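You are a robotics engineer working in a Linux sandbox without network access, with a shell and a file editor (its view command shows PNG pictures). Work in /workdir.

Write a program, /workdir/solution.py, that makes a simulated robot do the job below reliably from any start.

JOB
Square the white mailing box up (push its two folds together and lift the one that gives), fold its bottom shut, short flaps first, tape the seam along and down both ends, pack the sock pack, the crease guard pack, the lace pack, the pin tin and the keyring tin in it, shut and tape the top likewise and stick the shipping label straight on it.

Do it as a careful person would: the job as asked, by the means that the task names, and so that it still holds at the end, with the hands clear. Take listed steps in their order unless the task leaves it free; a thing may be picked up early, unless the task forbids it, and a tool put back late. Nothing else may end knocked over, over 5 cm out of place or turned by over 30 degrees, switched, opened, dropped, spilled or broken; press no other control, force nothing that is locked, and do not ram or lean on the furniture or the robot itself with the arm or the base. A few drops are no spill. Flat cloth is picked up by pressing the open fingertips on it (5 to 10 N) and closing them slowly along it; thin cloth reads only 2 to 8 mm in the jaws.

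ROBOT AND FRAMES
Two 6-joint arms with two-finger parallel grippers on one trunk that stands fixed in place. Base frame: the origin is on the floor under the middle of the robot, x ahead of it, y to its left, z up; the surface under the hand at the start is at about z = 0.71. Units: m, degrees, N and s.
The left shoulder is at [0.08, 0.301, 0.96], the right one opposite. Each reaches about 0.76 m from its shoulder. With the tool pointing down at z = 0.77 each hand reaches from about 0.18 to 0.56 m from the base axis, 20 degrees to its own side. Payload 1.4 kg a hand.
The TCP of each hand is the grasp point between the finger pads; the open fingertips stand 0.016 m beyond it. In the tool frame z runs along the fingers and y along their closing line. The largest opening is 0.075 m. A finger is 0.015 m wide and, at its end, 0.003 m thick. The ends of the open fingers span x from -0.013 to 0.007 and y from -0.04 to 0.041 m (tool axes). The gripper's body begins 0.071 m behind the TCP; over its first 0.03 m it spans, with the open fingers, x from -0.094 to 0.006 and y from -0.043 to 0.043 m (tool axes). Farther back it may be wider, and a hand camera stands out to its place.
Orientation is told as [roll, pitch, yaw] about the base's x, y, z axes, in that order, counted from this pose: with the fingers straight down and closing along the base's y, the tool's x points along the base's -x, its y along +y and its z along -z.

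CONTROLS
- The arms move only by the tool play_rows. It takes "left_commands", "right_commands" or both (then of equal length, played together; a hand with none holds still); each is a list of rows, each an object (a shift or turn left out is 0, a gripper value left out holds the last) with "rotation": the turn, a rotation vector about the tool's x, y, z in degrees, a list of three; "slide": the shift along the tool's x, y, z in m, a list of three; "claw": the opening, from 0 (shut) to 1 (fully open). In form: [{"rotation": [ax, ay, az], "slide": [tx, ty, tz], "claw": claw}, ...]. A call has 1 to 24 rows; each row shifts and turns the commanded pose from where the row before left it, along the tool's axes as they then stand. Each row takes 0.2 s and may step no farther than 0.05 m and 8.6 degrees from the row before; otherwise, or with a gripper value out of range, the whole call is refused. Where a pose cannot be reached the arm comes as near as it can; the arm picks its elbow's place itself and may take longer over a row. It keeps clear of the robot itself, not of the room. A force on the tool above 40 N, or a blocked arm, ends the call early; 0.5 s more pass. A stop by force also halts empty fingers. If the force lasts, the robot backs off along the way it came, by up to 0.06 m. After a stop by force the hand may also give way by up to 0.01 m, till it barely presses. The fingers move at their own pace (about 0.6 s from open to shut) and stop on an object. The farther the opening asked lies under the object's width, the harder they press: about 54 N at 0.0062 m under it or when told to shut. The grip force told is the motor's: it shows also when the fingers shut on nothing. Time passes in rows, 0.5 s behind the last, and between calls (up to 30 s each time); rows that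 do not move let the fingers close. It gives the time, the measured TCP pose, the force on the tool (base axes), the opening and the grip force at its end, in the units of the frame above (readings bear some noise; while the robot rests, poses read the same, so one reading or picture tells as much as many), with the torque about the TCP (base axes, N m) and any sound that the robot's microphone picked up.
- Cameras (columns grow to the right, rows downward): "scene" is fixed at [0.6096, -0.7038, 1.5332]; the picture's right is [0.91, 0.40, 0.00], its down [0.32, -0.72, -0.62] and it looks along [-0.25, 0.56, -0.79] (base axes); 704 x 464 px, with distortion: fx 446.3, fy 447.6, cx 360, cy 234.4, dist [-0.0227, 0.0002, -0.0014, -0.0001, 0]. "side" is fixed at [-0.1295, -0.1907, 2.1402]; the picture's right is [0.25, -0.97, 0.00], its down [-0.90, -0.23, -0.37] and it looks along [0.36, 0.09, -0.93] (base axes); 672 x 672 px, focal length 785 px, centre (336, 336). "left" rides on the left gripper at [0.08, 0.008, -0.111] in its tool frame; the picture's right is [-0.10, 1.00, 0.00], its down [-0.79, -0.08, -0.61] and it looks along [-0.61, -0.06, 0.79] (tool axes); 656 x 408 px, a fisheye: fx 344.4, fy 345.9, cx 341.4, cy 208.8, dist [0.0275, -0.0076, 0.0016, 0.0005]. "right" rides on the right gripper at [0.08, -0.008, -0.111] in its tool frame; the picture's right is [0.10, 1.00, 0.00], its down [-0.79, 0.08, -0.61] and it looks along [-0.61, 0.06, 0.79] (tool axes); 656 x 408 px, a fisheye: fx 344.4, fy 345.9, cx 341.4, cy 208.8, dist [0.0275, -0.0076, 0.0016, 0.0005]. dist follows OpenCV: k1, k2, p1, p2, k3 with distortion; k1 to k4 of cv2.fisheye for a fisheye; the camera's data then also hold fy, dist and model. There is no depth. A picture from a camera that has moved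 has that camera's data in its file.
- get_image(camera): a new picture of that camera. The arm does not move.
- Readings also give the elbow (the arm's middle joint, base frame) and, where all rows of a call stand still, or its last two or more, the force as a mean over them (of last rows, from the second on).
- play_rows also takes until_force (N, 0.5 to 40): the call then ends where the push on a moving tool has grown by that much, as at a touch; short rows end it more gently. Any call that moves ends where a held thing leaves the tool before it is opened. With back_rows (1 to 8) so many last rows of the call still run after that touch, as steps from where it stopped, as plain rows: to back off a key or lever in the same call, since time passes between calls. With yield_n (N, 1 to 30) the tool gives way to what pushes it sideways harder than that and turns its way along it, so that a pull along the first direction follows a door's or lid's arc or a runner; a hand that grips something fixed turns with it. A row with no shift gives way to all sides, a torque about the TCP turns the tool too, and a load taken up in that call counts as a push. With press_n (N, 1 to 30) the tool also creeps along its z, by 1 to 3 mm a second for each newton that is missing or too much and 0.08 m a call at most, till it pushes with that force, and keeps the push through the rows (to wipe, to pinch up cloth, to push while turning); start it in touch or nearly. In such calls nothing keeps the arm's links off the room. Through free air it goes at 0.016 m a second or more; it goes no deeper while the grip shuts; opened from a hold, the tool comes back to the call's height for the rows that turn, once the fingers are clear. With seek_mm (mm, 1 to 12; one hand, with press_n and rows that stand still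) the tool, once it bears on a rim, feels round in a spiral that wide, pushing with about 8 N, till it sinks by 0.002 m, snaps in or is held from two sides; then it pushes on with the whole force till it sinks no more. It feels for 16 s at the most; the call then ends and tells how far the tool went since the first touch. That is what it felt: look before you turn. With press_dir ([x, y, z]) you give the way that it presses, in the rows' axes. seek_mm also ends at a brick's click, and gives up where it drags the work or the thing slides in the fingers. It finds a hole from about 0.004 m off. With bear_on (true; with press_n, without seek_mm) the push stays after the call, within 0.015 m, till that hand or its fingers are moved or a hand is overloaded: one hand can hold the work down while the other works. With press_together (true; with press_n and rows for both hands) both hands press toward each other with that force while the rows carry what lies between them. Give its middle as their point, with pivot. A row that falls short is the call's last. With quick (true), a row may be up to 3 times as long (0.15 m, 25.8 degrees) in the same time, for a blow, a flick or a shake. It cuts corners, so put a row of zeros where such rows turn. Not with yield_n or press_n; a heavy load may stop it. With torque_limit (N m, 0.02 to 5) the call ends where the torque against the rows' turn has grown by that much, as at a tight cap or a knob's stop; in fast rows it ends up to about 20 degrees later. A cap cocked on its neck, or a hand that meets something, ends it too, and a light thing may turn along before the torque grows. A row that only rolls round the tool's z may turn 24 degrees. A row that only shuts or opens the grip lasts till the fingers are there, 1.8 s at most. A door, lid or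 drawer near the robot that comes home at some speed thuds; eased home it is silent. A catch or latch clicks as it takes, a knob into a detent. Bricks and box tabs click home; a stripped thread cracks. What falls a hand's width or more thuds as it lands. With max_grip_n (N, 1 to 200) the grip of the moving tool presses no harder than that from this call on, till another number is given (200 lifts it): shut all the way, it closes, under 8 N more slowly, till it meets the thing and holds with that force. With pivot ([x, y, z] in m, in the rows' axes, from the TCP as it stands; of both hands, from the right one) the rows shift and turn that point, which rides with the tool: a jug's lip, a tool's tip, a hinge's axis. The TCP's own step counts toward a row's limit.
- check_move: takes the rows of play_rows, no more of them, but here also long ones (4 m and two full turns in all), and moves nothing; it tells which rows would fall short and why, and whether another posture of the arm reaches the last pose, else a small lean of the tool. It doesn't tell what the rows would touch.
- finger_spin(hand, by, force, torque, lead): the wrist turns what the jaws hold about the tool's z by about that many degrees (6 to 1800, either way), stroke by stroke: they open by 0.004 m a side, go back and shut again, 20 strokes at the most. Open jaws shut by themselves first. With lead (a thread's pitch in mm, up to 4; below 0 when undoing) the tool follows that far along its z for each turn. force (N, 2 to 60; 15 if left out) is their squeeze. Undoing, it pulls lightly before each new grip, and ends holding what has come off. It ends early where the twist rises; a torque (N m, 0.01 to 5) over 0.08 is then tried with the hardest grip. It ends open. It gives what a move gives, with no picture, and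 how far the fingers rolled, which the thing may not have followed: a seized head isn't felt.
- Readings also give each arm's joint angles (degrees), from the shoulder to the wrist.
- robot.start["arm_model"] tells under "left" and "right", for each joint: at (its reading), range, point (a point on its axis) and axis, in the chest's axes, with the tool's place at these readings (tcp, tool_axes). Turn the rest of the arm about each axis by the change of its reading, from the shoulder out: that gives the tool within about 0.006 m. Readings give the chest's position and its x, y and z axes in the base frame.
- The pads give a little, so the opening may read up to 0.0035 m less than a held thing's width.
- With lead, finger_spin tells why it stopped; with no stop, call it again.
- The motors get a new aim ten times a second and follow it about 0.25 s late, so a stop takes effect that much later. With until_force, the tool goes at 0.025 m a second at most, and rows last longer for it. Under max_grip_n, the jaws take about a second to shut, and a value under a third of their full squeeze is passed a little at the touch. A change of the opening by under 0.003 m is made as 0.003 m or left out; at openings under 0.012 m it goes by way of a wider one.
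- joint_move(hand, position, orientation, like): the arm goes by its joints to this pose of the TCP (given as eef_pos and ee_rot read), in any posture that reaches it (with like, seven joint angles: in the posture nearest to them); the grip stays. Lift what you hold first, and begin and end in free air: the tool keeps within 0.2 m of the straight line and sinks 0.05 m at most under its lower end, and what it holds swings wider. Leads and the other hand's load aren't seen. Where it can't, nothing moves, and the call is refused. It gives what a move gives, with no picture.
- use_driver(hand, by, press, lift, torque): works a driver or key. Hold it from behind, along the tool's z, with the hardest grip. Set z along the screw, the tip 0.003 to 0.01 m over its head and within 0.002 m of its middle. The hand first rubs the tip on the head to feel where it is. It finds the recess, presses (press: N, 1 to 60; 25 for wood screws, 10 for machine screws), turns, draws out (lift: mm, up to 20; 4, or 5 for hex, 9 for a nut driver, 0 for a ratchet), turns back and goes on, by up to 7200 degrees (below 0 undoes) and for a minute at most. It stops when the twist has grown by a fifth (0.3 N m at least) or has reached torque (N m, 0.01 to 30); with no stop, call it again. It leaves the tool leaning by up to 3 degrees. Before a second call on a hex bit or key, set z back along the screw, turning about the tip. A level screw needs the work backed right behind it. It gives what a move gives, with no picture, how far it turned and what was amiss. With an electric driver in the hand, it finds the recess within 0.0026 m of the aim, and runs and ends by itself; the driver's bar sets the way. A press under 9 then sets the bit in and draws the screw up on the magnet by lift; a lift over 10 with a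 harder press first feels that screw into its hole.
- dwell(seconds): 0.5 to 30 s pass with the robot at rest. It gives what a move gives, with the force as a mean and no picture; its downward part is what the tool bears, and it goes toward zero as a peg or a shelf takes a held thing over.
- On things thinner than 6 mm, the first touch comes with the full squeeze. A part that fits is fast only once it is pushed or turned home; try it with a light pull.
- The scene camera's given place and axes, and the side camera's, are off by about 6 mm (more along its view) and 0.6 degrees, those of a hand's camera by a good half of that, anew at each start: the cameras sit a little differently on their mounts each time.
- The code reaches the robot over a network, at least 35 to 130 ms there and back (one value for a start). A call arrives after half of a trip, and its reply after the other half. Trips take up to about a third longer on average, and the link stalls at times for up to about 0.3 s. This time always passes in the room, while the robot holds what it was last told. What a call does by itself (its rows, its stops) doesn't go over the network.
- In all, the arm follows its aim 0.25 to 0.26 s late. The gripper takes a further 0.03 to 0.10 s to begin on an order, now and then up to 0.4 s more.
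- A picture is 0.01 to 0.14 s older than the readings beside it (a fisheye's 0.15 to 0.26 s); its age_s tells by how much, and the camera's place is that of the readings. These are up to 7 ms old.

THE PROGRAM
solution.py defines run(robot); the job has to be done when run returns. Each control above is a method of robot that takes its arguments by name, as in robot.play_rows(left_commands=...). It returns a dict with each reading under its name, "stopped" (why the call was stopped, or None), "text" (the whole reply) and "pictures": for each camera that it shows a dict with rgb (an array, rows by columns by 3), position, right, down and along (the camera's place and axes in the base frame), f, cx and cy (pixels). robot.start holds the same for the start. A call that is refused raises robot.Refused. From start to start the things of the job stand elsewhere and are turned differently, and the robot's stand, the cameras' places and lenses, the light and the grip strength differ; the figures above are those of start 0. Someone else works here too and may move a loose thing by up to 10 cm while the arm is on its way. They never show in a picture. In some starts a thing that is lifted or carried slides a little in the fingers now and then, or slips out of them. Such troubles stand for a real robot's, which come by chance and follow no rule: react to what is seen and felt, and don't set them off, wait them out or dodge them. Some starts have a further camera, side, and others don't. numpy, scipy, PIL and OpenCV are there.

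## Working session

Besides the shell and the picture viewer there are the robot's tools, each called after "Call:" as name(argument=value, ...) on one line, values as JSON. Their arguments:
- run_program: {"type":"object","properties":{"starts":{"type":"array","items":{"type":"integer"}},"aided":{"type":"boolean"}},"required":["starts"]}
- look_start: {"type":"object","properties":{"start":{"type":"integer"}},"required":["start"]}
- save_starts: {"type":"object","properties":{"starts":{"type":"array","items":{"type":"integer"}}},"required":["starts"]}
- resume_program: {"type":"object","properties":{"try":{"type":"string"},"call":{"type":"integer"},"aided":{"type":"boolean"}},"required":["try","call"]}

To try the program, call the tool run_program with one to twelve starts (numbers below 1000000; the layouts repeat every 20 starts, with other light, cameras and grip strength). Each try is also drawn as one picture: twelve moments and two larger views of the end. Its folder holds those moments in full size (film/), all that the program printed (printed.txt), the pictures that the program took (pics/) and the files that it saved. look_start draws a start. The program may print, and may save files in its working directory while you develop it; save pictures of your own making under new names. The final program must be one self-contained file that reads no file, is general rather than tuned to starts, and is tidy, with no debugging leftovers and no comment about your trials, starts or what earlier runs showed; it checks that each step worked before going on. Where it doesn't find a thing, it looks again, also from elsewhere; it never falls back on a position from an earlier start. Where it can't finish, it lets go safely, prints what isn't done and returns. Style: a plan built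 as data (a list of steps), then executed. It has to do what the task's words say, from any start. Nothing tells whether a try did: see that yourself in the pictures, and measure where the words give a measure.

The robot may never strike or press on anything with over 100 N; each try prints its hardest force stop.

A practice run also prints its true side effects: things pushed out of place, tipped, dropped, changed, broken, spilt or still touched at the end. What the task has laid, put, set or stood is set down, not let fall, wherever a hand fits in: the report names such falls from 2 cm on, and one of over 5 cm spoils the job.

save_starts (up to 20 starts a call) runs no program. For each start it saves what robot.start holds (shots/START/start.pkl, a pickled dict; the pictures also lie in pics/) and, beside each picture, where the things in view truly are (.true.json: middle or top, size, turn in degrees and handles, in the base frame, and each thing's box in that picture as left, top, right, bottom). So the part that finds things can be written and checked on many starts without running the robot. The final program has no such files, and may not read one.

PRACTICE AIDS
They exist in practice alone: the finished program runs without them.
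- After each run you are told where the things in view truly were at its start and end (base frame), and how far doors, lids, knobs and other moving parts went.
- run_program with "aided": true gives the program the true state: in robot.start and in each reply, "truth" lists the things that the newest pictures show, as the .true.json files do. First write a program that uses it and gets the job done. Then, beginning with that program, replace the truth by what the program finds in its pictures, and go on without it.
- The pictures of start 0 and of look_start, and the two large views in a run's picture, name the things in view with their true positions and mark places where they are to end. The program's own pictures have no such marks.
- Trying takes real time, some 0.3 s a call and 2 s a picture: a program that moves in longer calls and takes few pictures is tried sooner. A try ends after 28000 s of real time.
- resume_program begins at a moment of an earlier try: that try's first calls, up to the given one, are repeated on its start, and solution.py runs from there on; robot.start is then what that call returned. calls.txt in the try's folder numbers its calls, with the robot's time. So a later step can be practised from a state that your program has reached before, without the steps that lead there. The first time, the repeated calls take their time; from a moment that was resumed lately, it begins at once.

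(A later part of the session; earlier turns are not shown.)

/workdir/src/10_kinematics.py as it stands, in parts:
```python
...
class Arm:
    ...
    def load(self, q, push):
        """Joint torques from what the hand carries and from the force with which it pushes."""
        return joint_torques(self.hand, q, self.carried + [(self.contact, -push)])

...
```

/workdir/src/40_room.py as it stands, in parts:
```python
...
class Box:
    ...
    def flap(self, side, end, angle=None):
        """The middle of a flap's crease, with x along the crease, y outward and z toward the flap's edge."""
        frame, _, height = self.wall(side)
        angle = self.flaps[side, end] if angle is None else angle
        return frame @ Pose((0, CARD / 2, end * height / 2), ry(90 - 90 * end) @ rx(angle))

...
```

View /workdir/view/a.png

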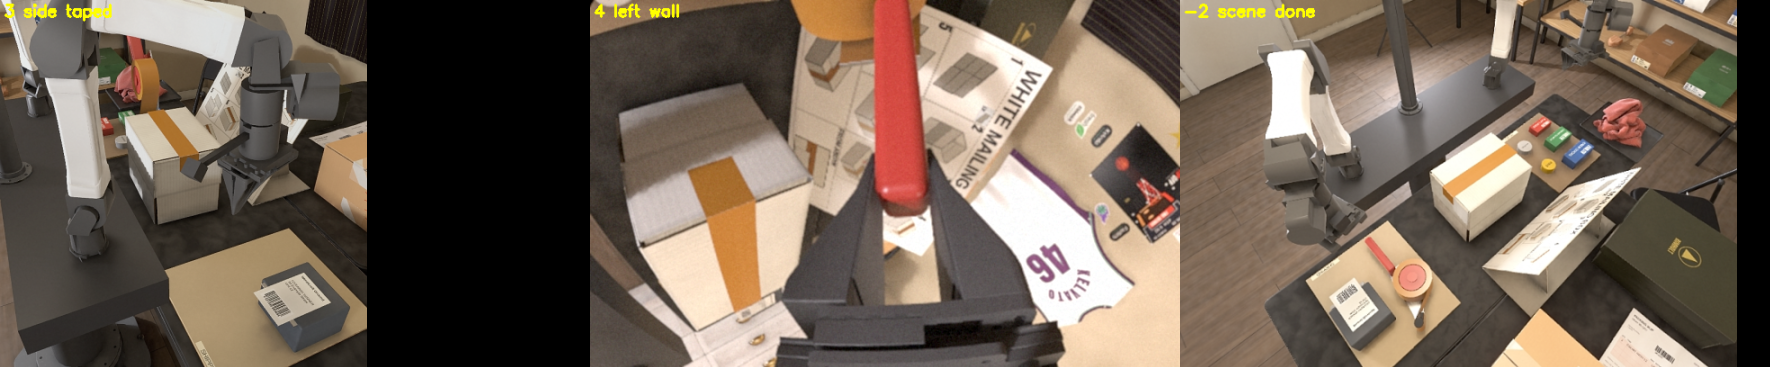

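```bash
cd /workdir
python3 - <<'E'
import json,glob
import numpy as np
np.set_printoptions(precision=3,suppress=True,linewidth=220)
for s in range(20):
    T={}
    for f in glob.glob(f'/workdir/shots/{s}/pics/*.true.json'):
        d=json.load(open(f))
        for t in (d if isinstance(d,list) else d.get('things',d.get('truth',[]))): T[t['name']]=t
    if s==0: print(list(T.values())[0], list(T))
    g=lambda n:'%.2f,%5.2f'%tuple(T[n].get('centre',T[n].get('middle'))[:2]) if n in T else '    ?     '
    y=lambda n:'%4.0f'%T[n].get('yaw',0) if n in T else '   ?'
    print('%2d'%s,'box',g('white mailing box'),y('white mailing box'),'| lab',g('shipping label'),y('shipping label'),'| gun',g('red tape gun'),'| brd',g('prize board'),y('prize board'),'| so',g('sock pack'),y('sock pack'),'cg',g('crease guard pack'),'la',g('lace pack'),'pin',g('pin tin'),'key',g('keyring tin'))
E
```

```text
{'name': 'white mailing box', 'centre': [0.335, 0.035, 0.712], 'size': [0.24, 0.101, 0.004], 'yaw': -90.0, 'tilt': 0, 'foot_top_z': [0.71, 0.713], 'box': [62, 39, 211, 138]} ['white mailing box', 'sock pack', 'white mailing box inside', 'crease guard pack', 'lace pack', 'pin tin', 'keyring tin', 'shipping label', 'prize board', 'white mailing box back bottom flap', 'white mailing box front bottom flap', 'white mailing box left bottom flap', 'white mailing box back wall', 'white mailing box left wall', 'white mailing box right bottom flap', 'white mailing box right wall']
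 0 box 0.34, 0.04  -90 | lab 0.37,-0.51  -90 | gun     ?      | brd 0.35, 0.33  -90 | so 0.45, 0.37  -90 cg 0.35, 0.38 la 0.26, 0.38 pin 0.41, 0.25 key 0.29, 0.26
 1 box 0.34,-0.00 -105 | lab 0.36,-0.59  -88 | gun     ?      | brd 0.33, 0.29  -93 | so 0.43, 0.33  -93 cg 0.34, 0.34 la 0.25, 0.35 pin 0.39, 0.21 key 0.27, 0.22
 2 box 0.31, 0.09  -96 | lab 0.37,-0.46  -90 | gun     ?      | brd     ?         ? | so 0.45, 0.42  -90 cg 0.35, 0.42 la 0.26, 0.43 pin 0.41, 0.30 key 0.29, 0.30
 3 box 0.48,-0.01  -90 | lab 0.52,-0.56  -90 | gun     ?      | brd 0.47, 0.31   95 | so 0.39, 0.26   95 cg 0.48, 0.26 la 0.57, 0.27 pin 0.41, 0.38 key 0.53, 0.39
 4 box 0.32, 0.04  -88 | lab 0.38,-0.47  -88 | gun     ?      | brd 0.35, 0.38  -90 | so 0.45, 0.42  -90 cg 0.35, 0.42 la 0.26, 0.43 pin 0.41, 0.30 key 0.29, 0.30
 5 box 0.34,-0.11  -89 | lab 0.38,-0.63  -92 | gun     ?      | brd 0.35, 0.23  -90 | so 0.45, 0.27  -90 cg 0.35, 0.28 la 0.26, 0.28 pin 0.41, 0.15 key 0.29, 0.15
 6 box 0.39, 0.14  -84 | lab 0.48,-0.51  -90 | gun     ?      | brd 0.42, 0.43  -94 | so 0.52, 0.47  -94 cg 0.42, 0.48 la 0.33, 0.49 pin 0.47, 0.35 key 0.35, 0.36
 7 box 0.47,-0.11  -87 | lab 0.51,-0.62  -90 | gun 0.50,-0.47 | brd     ?         ? | so 0.51, 0.15  179 cg 0.51, 0.24 la 0.52, 0.33 pin 0.39, 0.19 key 0.39, 0.30
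 8 box 0.34, 0.07  -81 | lab 0.37,-0.51  -86 | gun     ?      | brd     ?         ? | so 0.42, 0.42  -89 cg 0.33, 0.43 la 0.24, 0.43 pin 0.39, 0.30 key 0.27, 0.31
 9 box 0.44, 0.04 -102 | lab 0.47,-0.48  -94 | gun 0.47,-0.33 | brd 0.42, 0.39   -3 | so 0.38, 0.49   -3 cg 0.37, 0.39 la 0.36, 0.30 pin 0.50, 0.44 key 0.48, 0.33
10 box 0.38,-0.06  -95 | lab 0.42,-0.64  -92 | gun     ?      | brd     ?         ? | so 0.49, 0.27  -90 cg 0.40, 0.28 la 0.31, 0.28 pin 0.46, 0.15 key 0.34, 0.15
11 box 0.46, 0.04  -82 | lab 0.54,-0.52  -83 | gun     ?      | brd     ?         ? | so 0.59, 0.37  -90 cg 0.50, 0.38 la 0.41, 0.38 pin 0.56, 0.25 key 0.44, 0.26
12 box 0.23, 0.14  -80 | lab 0.31,-0.44  -90 | gun     ?      | brd 0.30, 0.42  -90 | so 0.40, 0.47  -90 cg 0.30, 0.47 la 0.21, 0.48 pin 0.35, 0.35 key 0.24, 0.35
13 box 0.36,-0.10  -89 | lab 0.38,-0.62  -85 | gun     ?      | brd 0.34, 0.23  -86 | so 0.43, 0.28  -86 cg 0.33, 0.28 la 0.24, 0.28 pin 0.40, 0.16 key 0.28, 0.15
14 box 0.29, 0.01  -96 | lab 0.36,-0.59  -89 | gun     ?      | brd 0.35, 0.28  -90 | so 0.45, 0.32  -90 cg 0.35, 0.33 la 0.26, 0.33 pin 0.41, 0.20 key 0.29, 0.20
15 box 0.43,-0.04 -100 | lab 0.47,-0.56  -96 | gun     ?      | brd     ?         ? | so 0.33, 0.20   95 cg 0.43, 0.20 la 0.52, 0.20 pin 0.36, 0.32 key 0.47, 0.33
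16 box 0.34, 0.09  -90 | lab 0.37,-0.46  -90 | gun 0.36,-0.32 | brd 0.35, 0.38  -90 | so 0.45, 0.42  -90 cg 0.35, 0.42 la 0.26, 0.43 pin 0.41, 0.30 key 0.29, 0.30
17 box 0.48, 0.08  -84 | lab 0.52,-0.47  -95 | gun 0.53,-0.32 | brd 0.50, 0.38  -90 | so 0.59, 0.42  -90 cg 0.50, 0.42 la 0.41, 0.43 pin 0.56, 0.30 key 0.44, 0.30
18 box 0.39, 0.14  -90 | lab 0.42,-0.41  -90 | gun     ?      | brd 0.40, 0.42  -90 | so 0.49, 0.47  -90 cg 0.40, 0.47 la 0.31, 0.48 pin 0.46, 0.35 key 0.34, 0.35
19 box 0.39, 0.14  -90 | lab 0.42,-0.41  -90 | gun     ?      | brd     ?         ? | so 0.49, 0.47  -90 cg 0.40, 0.47 la 0.31, 0.48 pin 0.46, 0.35 key 0.34, 0.35
```

```bash
cd /workdir; wc -l src/* dev/hooks.py; cat src/10_kinematics.py src/30_body.py
```

```text
  284 src/10_kinematics.py
  214 src/20_cameras.py
  199 src/30_body.py
  154 src/40_room.py
  101 src/50_moves.py
  108 src/55_square.py
   73 src/60_box.py
  126 src/62_flaps.py
  175 src/65_tape.py
  217 dev/hooks.py
 1651 total
from functools import partial
from typing import NamedTuple

import cv2
import numpy as np
import scipy.sparse as sparse
from scipy.optimize import least_squares
from scipy.sparse.csgraph import connected_components
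from scipy.spatial.transform import Rotation

cv2.setNumThreads(1)

# ---------------------------------------------------------------- geometry (m, degrees)

TABLE = 0.71
X, Y, Z = np.eye(3)
HANDS = ('left', 'right')
SIDE = {'left': 1.0, 'right': -1.0}
OTHER = {'left': 'right', 'right': 'left'}


class Failed(Exception):
    """A step did not reach its aim."""


def vec(*values):
    return np.array(values, float)


def unit(v):
    return v / np.linalg.norm(v, axis=-1, keepdims=True)


def sin(angle):
    return np.sin(np.radians(angle))


def cos(angle):
    return np.cos(np.radians(angle))


def angle_of(x, y):
    return np.degrees(np.arctan2(y, x))


def heading(v):
    return angle_of(v[..., 0], v[..., 1])


def wrap(angle, period=360.0):
    return (angle + period / 2) % period - period / 2


def triple(*parts):
    """Vectors from their components, any of which may be an array."""
    return np.stack(np.broadcast_arrays(*parts), axis=-1).astype(float)


def times(amount, direction):
    return np.asarray(amount, float)[..., None] * direction


def dot(a, b):
    return np.sum(a * b, axis=-1)


def cross(a, b):
    return a[..., [1, 2, 0]] * b[..., [2, 0, 1]] - a[..., [2, 0, 1]] * b[..., [1, 2, 0]]


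def rotated(R, v):
    return (R @ np.asarray(v, float)[..., None])[..., 0]


def about_axis(k, angle):
    i, j = (k + 1) % 3, (k + 2) % 3
    R = np.zeros(np.shape(angle) + (3, 3))
    R[..., k, k] = 1
    R[..., i, i] = R[..., j, j] = cos(angle)
    R[..., j, i] = sin(angle)
    R[..., i, j] = -R[..., j, i]
    return R


rx, ry, rz = (partial(about_axis, k) for k in range(3))


def turn(rotation_vector):
    return Rotation.from_rotvec(rotation_vector, degrees=True).as_matrix()


def turn_vector(R):
    return Rotation.from_matrix(R).as_rotvec(degrees=True)


class Pose:
    """A place p and axes R, or arrays of them; `a @ b` chains poses and `a(points)` carries points."""

    def __init__(self, p=(0, 0, 0), R=np.eye(3)):
        self.p, self.R = np.array(p, float), R

    def __matmul__(self, other):
        return Pose(self(other.p), self.R @ other.R)

    def __call__(self, points):
        return rotated(self.R, points) + self.p

    def __getitem__(self, index):
        shape = np.broadcast_shapes(self.p.shape[:-1], self.R.shape[:-2])
        return Pose(np.broadcast_to(self.p, shape + (3,))[index], np.broadcast_to(self.R, shape + (3, 3))[index])

    def axis(self, k):
        return self.R[..., k]

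    def inverse(self):
        back = np.swapaxes(self.R, -1, -2)
        return Pose(-rotated(back, self.p), back)

    def shifted(self, by):
        return Pose(self.p + by, self.R)

    def turned(self, R, about):
        return Pose(about + rotated(R, self.p - about), R @ self.R)

    def toward(self, other, share):
        return Pose(self.p + share * (other.p - self.p), self.R @ turn(share * turn_vector(self.R.T @ other.R)))

    def gap(self, other):
        angle = np.degrees(np.arccos(np.clip((np.sum(self.R * other.R) - 1) / 2, -1, 1)))
        return np.linalg.norm(self.p - other.p), angle


def joined(*poses):
    """Arrays of poses, one after the other along their last axis."""
    parts = [pose[:] for pose in poses]
    return Pose(np.concatenate([part.p for part in parts], axis=-2), np.concatenate([part.R for part in parts], axis=-3))


def tool_axes(roll=0.0, pitch=0.0, yaw=0.0):
    return rz(yaw) @ ry(pitch) @ rx(roll) @ np.diag([-1.0, 1.0, -1.0])


def axes_from(z, x):
    """Axes with the given z, and with x on the side of the given x."""
    z = unit(np.asarray(z, float))
    y = unit(cross(z, np.asarray(x, float)))
    return triple(cross(y, z), y, z)


# ---------------------------------------------------------------- the arms

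JOINT_LOW = vec(-148, -88, 16, -87, 3, -117)
JOINT_HIGH = vec(173, 118, 174, 87, 177, 117)
JOINT_PACE = vec(5, 4, 4, 7, 7, 7)
JOINT_LAG = vec(0, 0, 0, 1.2, 1.2, 1.2)
STIFFNESS = np.radians(vec(80, 80, 80, 10, 10, 10))
DEAD_BAND = vec(0.25, 0.95, 0.85, 0.7, 0.8, 0.55)
FLEX = vec(0.03, 0.05, 0.03, 0.47, 0.7, 0.5)
BACKLASH = vec(0.16, 0.05, 0.02, 0.02, 0.08, 0.05)
TIP = vec(-0.003, 0, 0.016)
FLANGE_TO_TCP = vec(0.1663, 0, -0.044)
FLANGE_TO_TOOL = np.array([[0, 0, 1.0], [0, 1, 0], [-1, 0, 0]])


def shoulder(hand):
    return vec(0.06, 0.3 * SIDE[hand], 0.96)


def chain(hand, q):
    """The tool's pose, and a point on each joint's axis and that axis."""
    s = SIDE[hand]
    q = np.moveaxis(q, -1, 0)
    base = rz(-s * q[0])
    upper = base @ ry(q[1])
    fore = base @ ry(q[1] + q[2] - 90)
    wrist = base @ ry(q[1] + q[2] + q[3] - 90)
    neck = wrist @ rz(s * (q[4] - 90))
    flange = neck @ rx(-s * q[5])
    links = shoulder(hand), 0.02 * base[..., 0], 0.264 * upper[..., 2], fore @ vec(0.245, 0, 0.06), 0.074 * wrist[..., 0], 0 * Z
    points = np.cumsum(np.swapaxes(triple(*links), -1, -2), axis=-2)
    axes = triple(-s * Z, base[..., 1], base[..., 1], base[..., 1], s * wrist[..., 2], -s * neck[..., 0])
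    return Pose(points[..., 5, :] + flange @ FLANGE_TO_TCP, flange @ FLANGE_TO_TOOL), points, np.swapaxes(axes, -1, -2)


def forward(hand, q):
    return chain(hand, q)[0]


def inverse(hand, pose):
    """Joint angles for a tool pose; out of reach they lie beyond the joints' limits."""
    s = SIDE[hand]
    flange = pose.R @ FLANGE_TO_TOOL.T
    centre = pose.p - flange @ FLANGE_TO_TCP - shoulder(hand)
    yaw = heading(centre)
    M = rz(-yaw) @ flange
    swing = np.degrees(np.arcsin(np.clip(M[..., 1, 0], -1, 1)))
    pitch = wrap(angle_of(M[..., 0, 0], -M[..., 2, 0]) - 60) + 60
    out = np.hypot(centre[..., 0], centre[..., 1]) - 0.02 - 0.074 * cos(pitch)
    up = centre[..., 2] + 0.074 * sin(pitch)
    upper, fore = 0.264, np.hypot(0.245, 0.06)
    c = (out ** 2 + up ** 2 - upper ** 2 - fore ** 2) / (2 * upper * fore)
    bend = np.degrees(np.arccos(np.clip(c, -1, 1)) - np.arccosh(np.maximum(c, 1)))
    lean = angle_of(up, out) - angle_of(upper + fore * cos(bend), fore * sin(bend))
    elbow = bend + angle_of(0.245, 0.06)
    return triple(-s * yaw, lean, elbow, pitch - lean - elbow + 90, 90 + s * swing, -s * angle_of(M[..., 1, 1], -M[..., 1, 2]))


def joint_margin(q):
    return np.minimum(q - JOINT_LOW, JOINT_HIGH - q).min(axis=-1)


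def joint_torques(hand, q, forces):
    """Torques of forces (base axes) at points (tool axes) about the six joints."""
    tool, points, axes = chain(hand, q)
    return sum((np.sum(cross(tool(at) - points, force) * axes, axis=1) for at, force in forces), np.zeros(6))


def own_weight_torques(hand, q):
    tool, points, axes = chain(hand, q)
    centres = np.vstack([(points[1:4] + points[2:5]) / 2, points[4] + 0.04 * tool.R[:, 2], tool((-0.029, 0, -0.09))])
    weights = np.triu(np.ones((6, 6)))[:, 1:] * vec(11.8, 9.8, 3.9, 3.4, 5.9)
    levers = weights @ centres - weights.sum(axis=1)[:, None] * points
    return np.sum(cross(levers, -Z) * axes, axis=1)


class Arm:
    """What is known of one arm: its calibration, its readings, its last command and its load.

    A state of the arm is six joint angles and the force with which its point of contact pushes."""

    def __init__(self, hand, reply):
        self.hand = hand
        self.offsets = np.zeros(6)
        self.base = Pose()
        self.mount = None
        self.carried = []
        self.contact, self.push = TIP, np.zeros(3)
        self.trim = np.zeros(6)
        self.slide = np.zeros(6)
        self.read(reply)
        self.aim = self.reading
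        self.goal = self.q

    def read(self, reply):
        self.reading = Pose(reply[self.hand + '_eef_pos'], tool_axes(*reply[self.hand + '_ee_rot']))
        self.q = np.delete(np.array(reply[self.hand + '_joint angles'], float), 2)
        self.width = reply[self.hand + '_width']
        self.force = np.array(reply[self.hand + '_ft_force'])
        self.torque = np.array(reply[self.hand + '_ft_torque'])

    @property
    def state(self):
        return np.r_[self.goal, self.push]

    def load(self, q, push):
        """Joint torques from what the hand carries and from the force with which it pushes."""
        return joint_torques(self.hand, q, self.carried + [(self.contact, -push)])

    def sag(self, q, push):
        return FLEX * (own_weight_torques(self.hand, q) + self.load(q, push))

    def link_angles(self):
        return self.q + self.sag(self.q, self.push) - BACKLASH * self.slide

    @property
    def pose(self):
        return self.base @ forward(self.hand, self.link_angles() + self.offsets)

    @property
    def target(self):
        return self.base @ forward(self.hand, self.goal + self.offsets + self.sag(self.goal, self.push))

    @property
    def miss(self):
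        """How far the point of contact is from where it was sent."""
        return self.pose(self.contact) - self.target(self.contact)

    def roughly(self, poses):
        return inverse(self.hand, self.base.inverse() @ poses) - self.offsets

    def solve(self, pose, push=np.zeros(3)):
        """The state that puts the tool at a pose while it pushes with this force."""
        q = self.roughly(pose)
        return np.r_[q - self.sag(q, push), push]


# ---------------------------------------------------------------- moving and looking

def straight(start, end, step=0.03, swing=6.0, least=1):
    """Poses along a straight line, without the first."""
    distance, angle = start.gap(end)
    count = int(np.ceil(max(distance / step, angle / swing, least, 1)))
    return [start.toward(end, i / count) for i in range(1, count + 1)]


def stretched(path, count):
    """A path of joint angles spread over `count` rows, without its first point."""
    path = np.array(path)
    at = np.linspace(0, len(path) - 1, count + 1)[1:]
    return np.column_stack([np.interp(at, np.arange(len(path)), column) for column in path.T])


class Body:
    """Both arms and all cameras. Poses given to it are true poses; it allows for friction and load."""

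    def __init__(self, robot):
        self.robot = robot
        self.arms = {hand: Arm(hand, robot.start) for hand in HANDS}
        self.fixed = {name: View(name, data).pose for name, data in robot.start['pictures'].items() if name not in HANDS}
        self.interrupted = None
        self.heard = ''

    def call(self, control, **arguments):
        reply = getattr(self.robot, control)(**arguments)
        for arm in self.arms.values():
            arm.read(reply)
        self.heard = str(reply.get('heard'))
        return reply

    def pose(self, hand):
        return self.arms[hand].pose

    def goal(self, hand):
        return self.arms[hand].target

    def commands(self, hand, states):
        """Motor poses that bring the arm through states, a row each. The slow wrist joints are led."""
        arm, out = self.arms[hand], []
        pace = np.gradient(np.vstack([arm.goal, states[:, :6]]), axis=0)[1:]
        pace[-1] = 0
        for q, push, lead in zip(states[:, :6], states[:, 6:], np.clip(pace * JOINT_LAG, -4, 4)):
            arm.slide = np.clip(arm.slide + (q - arm.goal) / 0.3, -1, 1)
            arm.goal, arm.push = q, push
            motors = q + lead + DEAD_BAND * arm.slide - arm.load(q, push) / STIFFNESS + arm.trim
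            out.append(forward(hand, np.clip(motors, JOINT_LOW, JOINT_HIGH)))
        return out

    def play(self, goals, claw=None, rest=0, **options):
        """Run states, a row each, on one or both arms. False if the robot cut the move short."""
        count = max(len(path) for path in goals.values())
        goals = {hand: stretched([self.arms[hand].state, *path], count) for hand, path in goals.items()}
        parts = np.array_split(np.arange(count), int(np.ceil((count + rest) / 22)))
        for part in parts:
            rows = self.rows({hand: path[part] for hand, path in goals.items()})
            for hand in rows:
                rows[hand] += [{} for _ in range(rest if part is parts[-1] else 0)]
                if claw is not None:
                    rows[hand][0]['claw'] = float(np.clip((claw[hand] if isinstance(claw, dict) else claw) / 0.075, 0, 1))
            if not self.send(rows, **options):
                return False
        return True

    def rows(self, goals):
        aims = {hand: [self.arms[hand].aim] + self.commands(hand, path) for hand, path in goals.items()}
        rows = {hand: [] for hand in goals}
        for steps in zip(*(zip(a, a[1:]) for a in aims.values())):
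            gaps = [start.gap(end) for start, end in steps]
            parts = max(1, *(int(np.ceil(max(distance / 0.048, angle / 8.4))) for distance, angle in gaps))
            for hand, (start, end) in zip(aims, steps):
                between = [start.toward(end, k / parts) for k in range(parts)] + [end]
                for before, after in zip(between, between[1:]):
                    change = before.inverse() @ after
                    rows[hand].append({'slide': change.p.tolist(), 'rotation': turn_vector(change.R).tolist()})
                self.arms[hand].aim = end
        return rows

    def send(self, rows, **options):
        for first in range(0, max(map(len, rows.values())), 24):
            reply = self.call('play_rows', **{h + '_commands': r[first:first + 24] for h, r in rows.items()}, **options)
            short = [f'{key}: {value}' for key, value in reply.items() if 'out of reach' in key or 'short' in key]
            if reply['stopped'] or short:
                self.interrupted = reply['stopped'] or short[0]
                for hand in rows:
                    self.take_up(hand)
                return False
        return True

    def must(self, finished):
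        if not finished:
            raise Failed(f'a move was cut short ({self.interrupted})')

    def take_up(self, hand):
        """Make the robot's commanded pose known again after it changed it by itself."""
        arm = self.arms[hand]
        reply = self.call('dwell', seconds=0.5)
        arm.aim, arm.goal, arm.push, arm.trim, arm.slide = arm.reading, arm.q, np.zeros(3), np.zeros(6), np.zeros(6)
        try:
            self.call('joint_move', hand=hand, position=list(reply[hand + '_eef_pos']),
                      orientation=list(reply[hand + '_ee_rot']), like=list(reply[hand + '_joint angles']))
        except self.robot.Refused:
            pass

    def states(self, hand, poses, push=(0, 0, 0)):
        """The arm's states for poses and for one force, or a force for each pose."""
        poses = list(poses)
        states = np.array([self.arms[hand].solve(*pair) for pair in zip(poses, np.broadcast_to(push, (len(poses), 3)))])
        if joint_margin(states[:, :6]).min() < -1.5:
            raise Failed(f'the {hand} hand cannot reach where it has to go')
        return states

    def follow(self, paths, push={}, **options):
        """Run tool poses, a row each."""
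        return self.play({hand: self.states(hand, poses, push.get(hand, 0 * Z)) for hand, poses in paths.items()}, **options)

    def move(self, targets, push={}, step=0.03, swing=6.0, **options):
        """Straight lines to the targets, on which the pushes change evenly to the given ones."""
        change = max(np.linalg.norm(push.get(hand, 0 * Z) - self.arms[hand].push) for hand in targets)
        paths = {hand: straight(self.goal(hand), pose, step, swing, change / 3) for hand, pose in targets.items()}
        ramps = {hand: stretched([self.arms[hand].push, push.get(hand, 0 * Z)], len(path)) for hand, path in paths.items()}
        return self.follow(paths, ramps, **options)

    def swing(self, targets, **options):
        """To the targets with every joint turning evenly."""
        paths = {}
        for hand, pose in targets.items():
            start, end = self.arms[hand].state, self.states(hand, [pose])[0]
            paths[hand] = stretched([start, end], max(1, int(np.ceil(np.max(np.abs(end - start)[:6] / JOINT_PACE)))))
        return self.play(paths, **options)

    def withdraw(self, shifts, **options):
        """Ease off what the hands push, then move them away."""
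        self.move({hand: self.goal(hand) for hand in shifts})
        return self.move({hand: self.goal(hand).shifted(shift) for hand, shift in shifts.items()}, step=0.01, **options)

    def stay(self, hands, **options):
        return self.play({hand: [self.arms[hand].state] for hand in hands}, **options)

    def settle(self, hands, within=0.0015, tries=4):
        """Correct the commands until the joints stand at their goals. True if they do."""
        self.stay(hands, rest=1)
        for _ in range(tries):
            off = []
            for hand in hands:
                arm = self.arms[hand]
                distance, angle = forward(hand, arm.goal).gap(arm.reading)
                if distance > within or angle > 400 * within:
                    miss = np.clip(arm.goal - arm.q, -6, 6)
                    fix = np.abs(miss) > 0.15
                    arm.trim = arm.trim + 0.85 * miss * fix
                    arm.slide = np.where(fix, np.sign(miss), arm.slide)
                    off.append(hand)
            if not off:
                return True
            self.stay(off, rest=2)
        return False

    def grip(self, hands, width, force=200):
        self.stay(hands, claw=width, rest=4, max_grip_n=force)

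    def look(self, name):
        view = View(name, self.robot.get_image(camera=name)['pictures'][name])
        if name in self.fixed:
            view.pose = self.fixed[name]
        elif self.arms[name].mount is not None:
            view.pose = self.pose(name) @ self.arms[name].mount
        return view


def placed(hand, x, y, z, roll=0.0, pitch=0.0, yaw=0.0):
    """A pose given for the left hand, mirrored for the right one."""
    s = SIDE[hand]
    return Pose((x, s * y, z), tool_axes(s * roll, pitch, s * yaw))


OUTER_VIEWS = [(0.30, 0.42, 0.98, 0, 0, 0), (0.38, 0.44, 0.91, 0, 10, -55), (0.30, 0.32, 0.92, -40, -15, -30),
               (0.39, 0.36, 0.90, 10, 8, 25), (0.33, 0.36, 1.08, 0, -45, -25)]
INNER_VIEWS = [(0.30, 0.10, 0.98, 0, 0, 0), (0.33, 0.05, 0.91, -5, 0, -85), (0.33, 0.24, 0.98, 35, -25, 10),
               (0.35, 0.10, 0.90, 5, 0, 35), (0.30, 0.12, 0.95, -35, -10, 10)]
REST = (0.27, 0.45, 0.99, 0, -5, -15)


def survey(body):
    """Photograph the table from many postures and calibrate the arms by it. Gives the pictures."""
    shots = []
    body.swing({hand: placed(hand, *REST) for hand in HANDS}, claw=0.075)
    for inner in HANDS:
        for near, far in zip(INNER_VIEWS, OUTER_VIEWS):
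            body.swing({inner: placed(inner, *near), OTHER[inner]: placed(OTHER[inner], *far)}, rest=5)
            for hand, arm in body.arms.items():
                shots.append((body.look(hand), arm.link_angles(), arm.reading))
        body.swing({hand: placed(hand, *REST) for hand in HANDS})
    calibrate(body.arms, shots)
    return [view for view, _, _ in shots]
```

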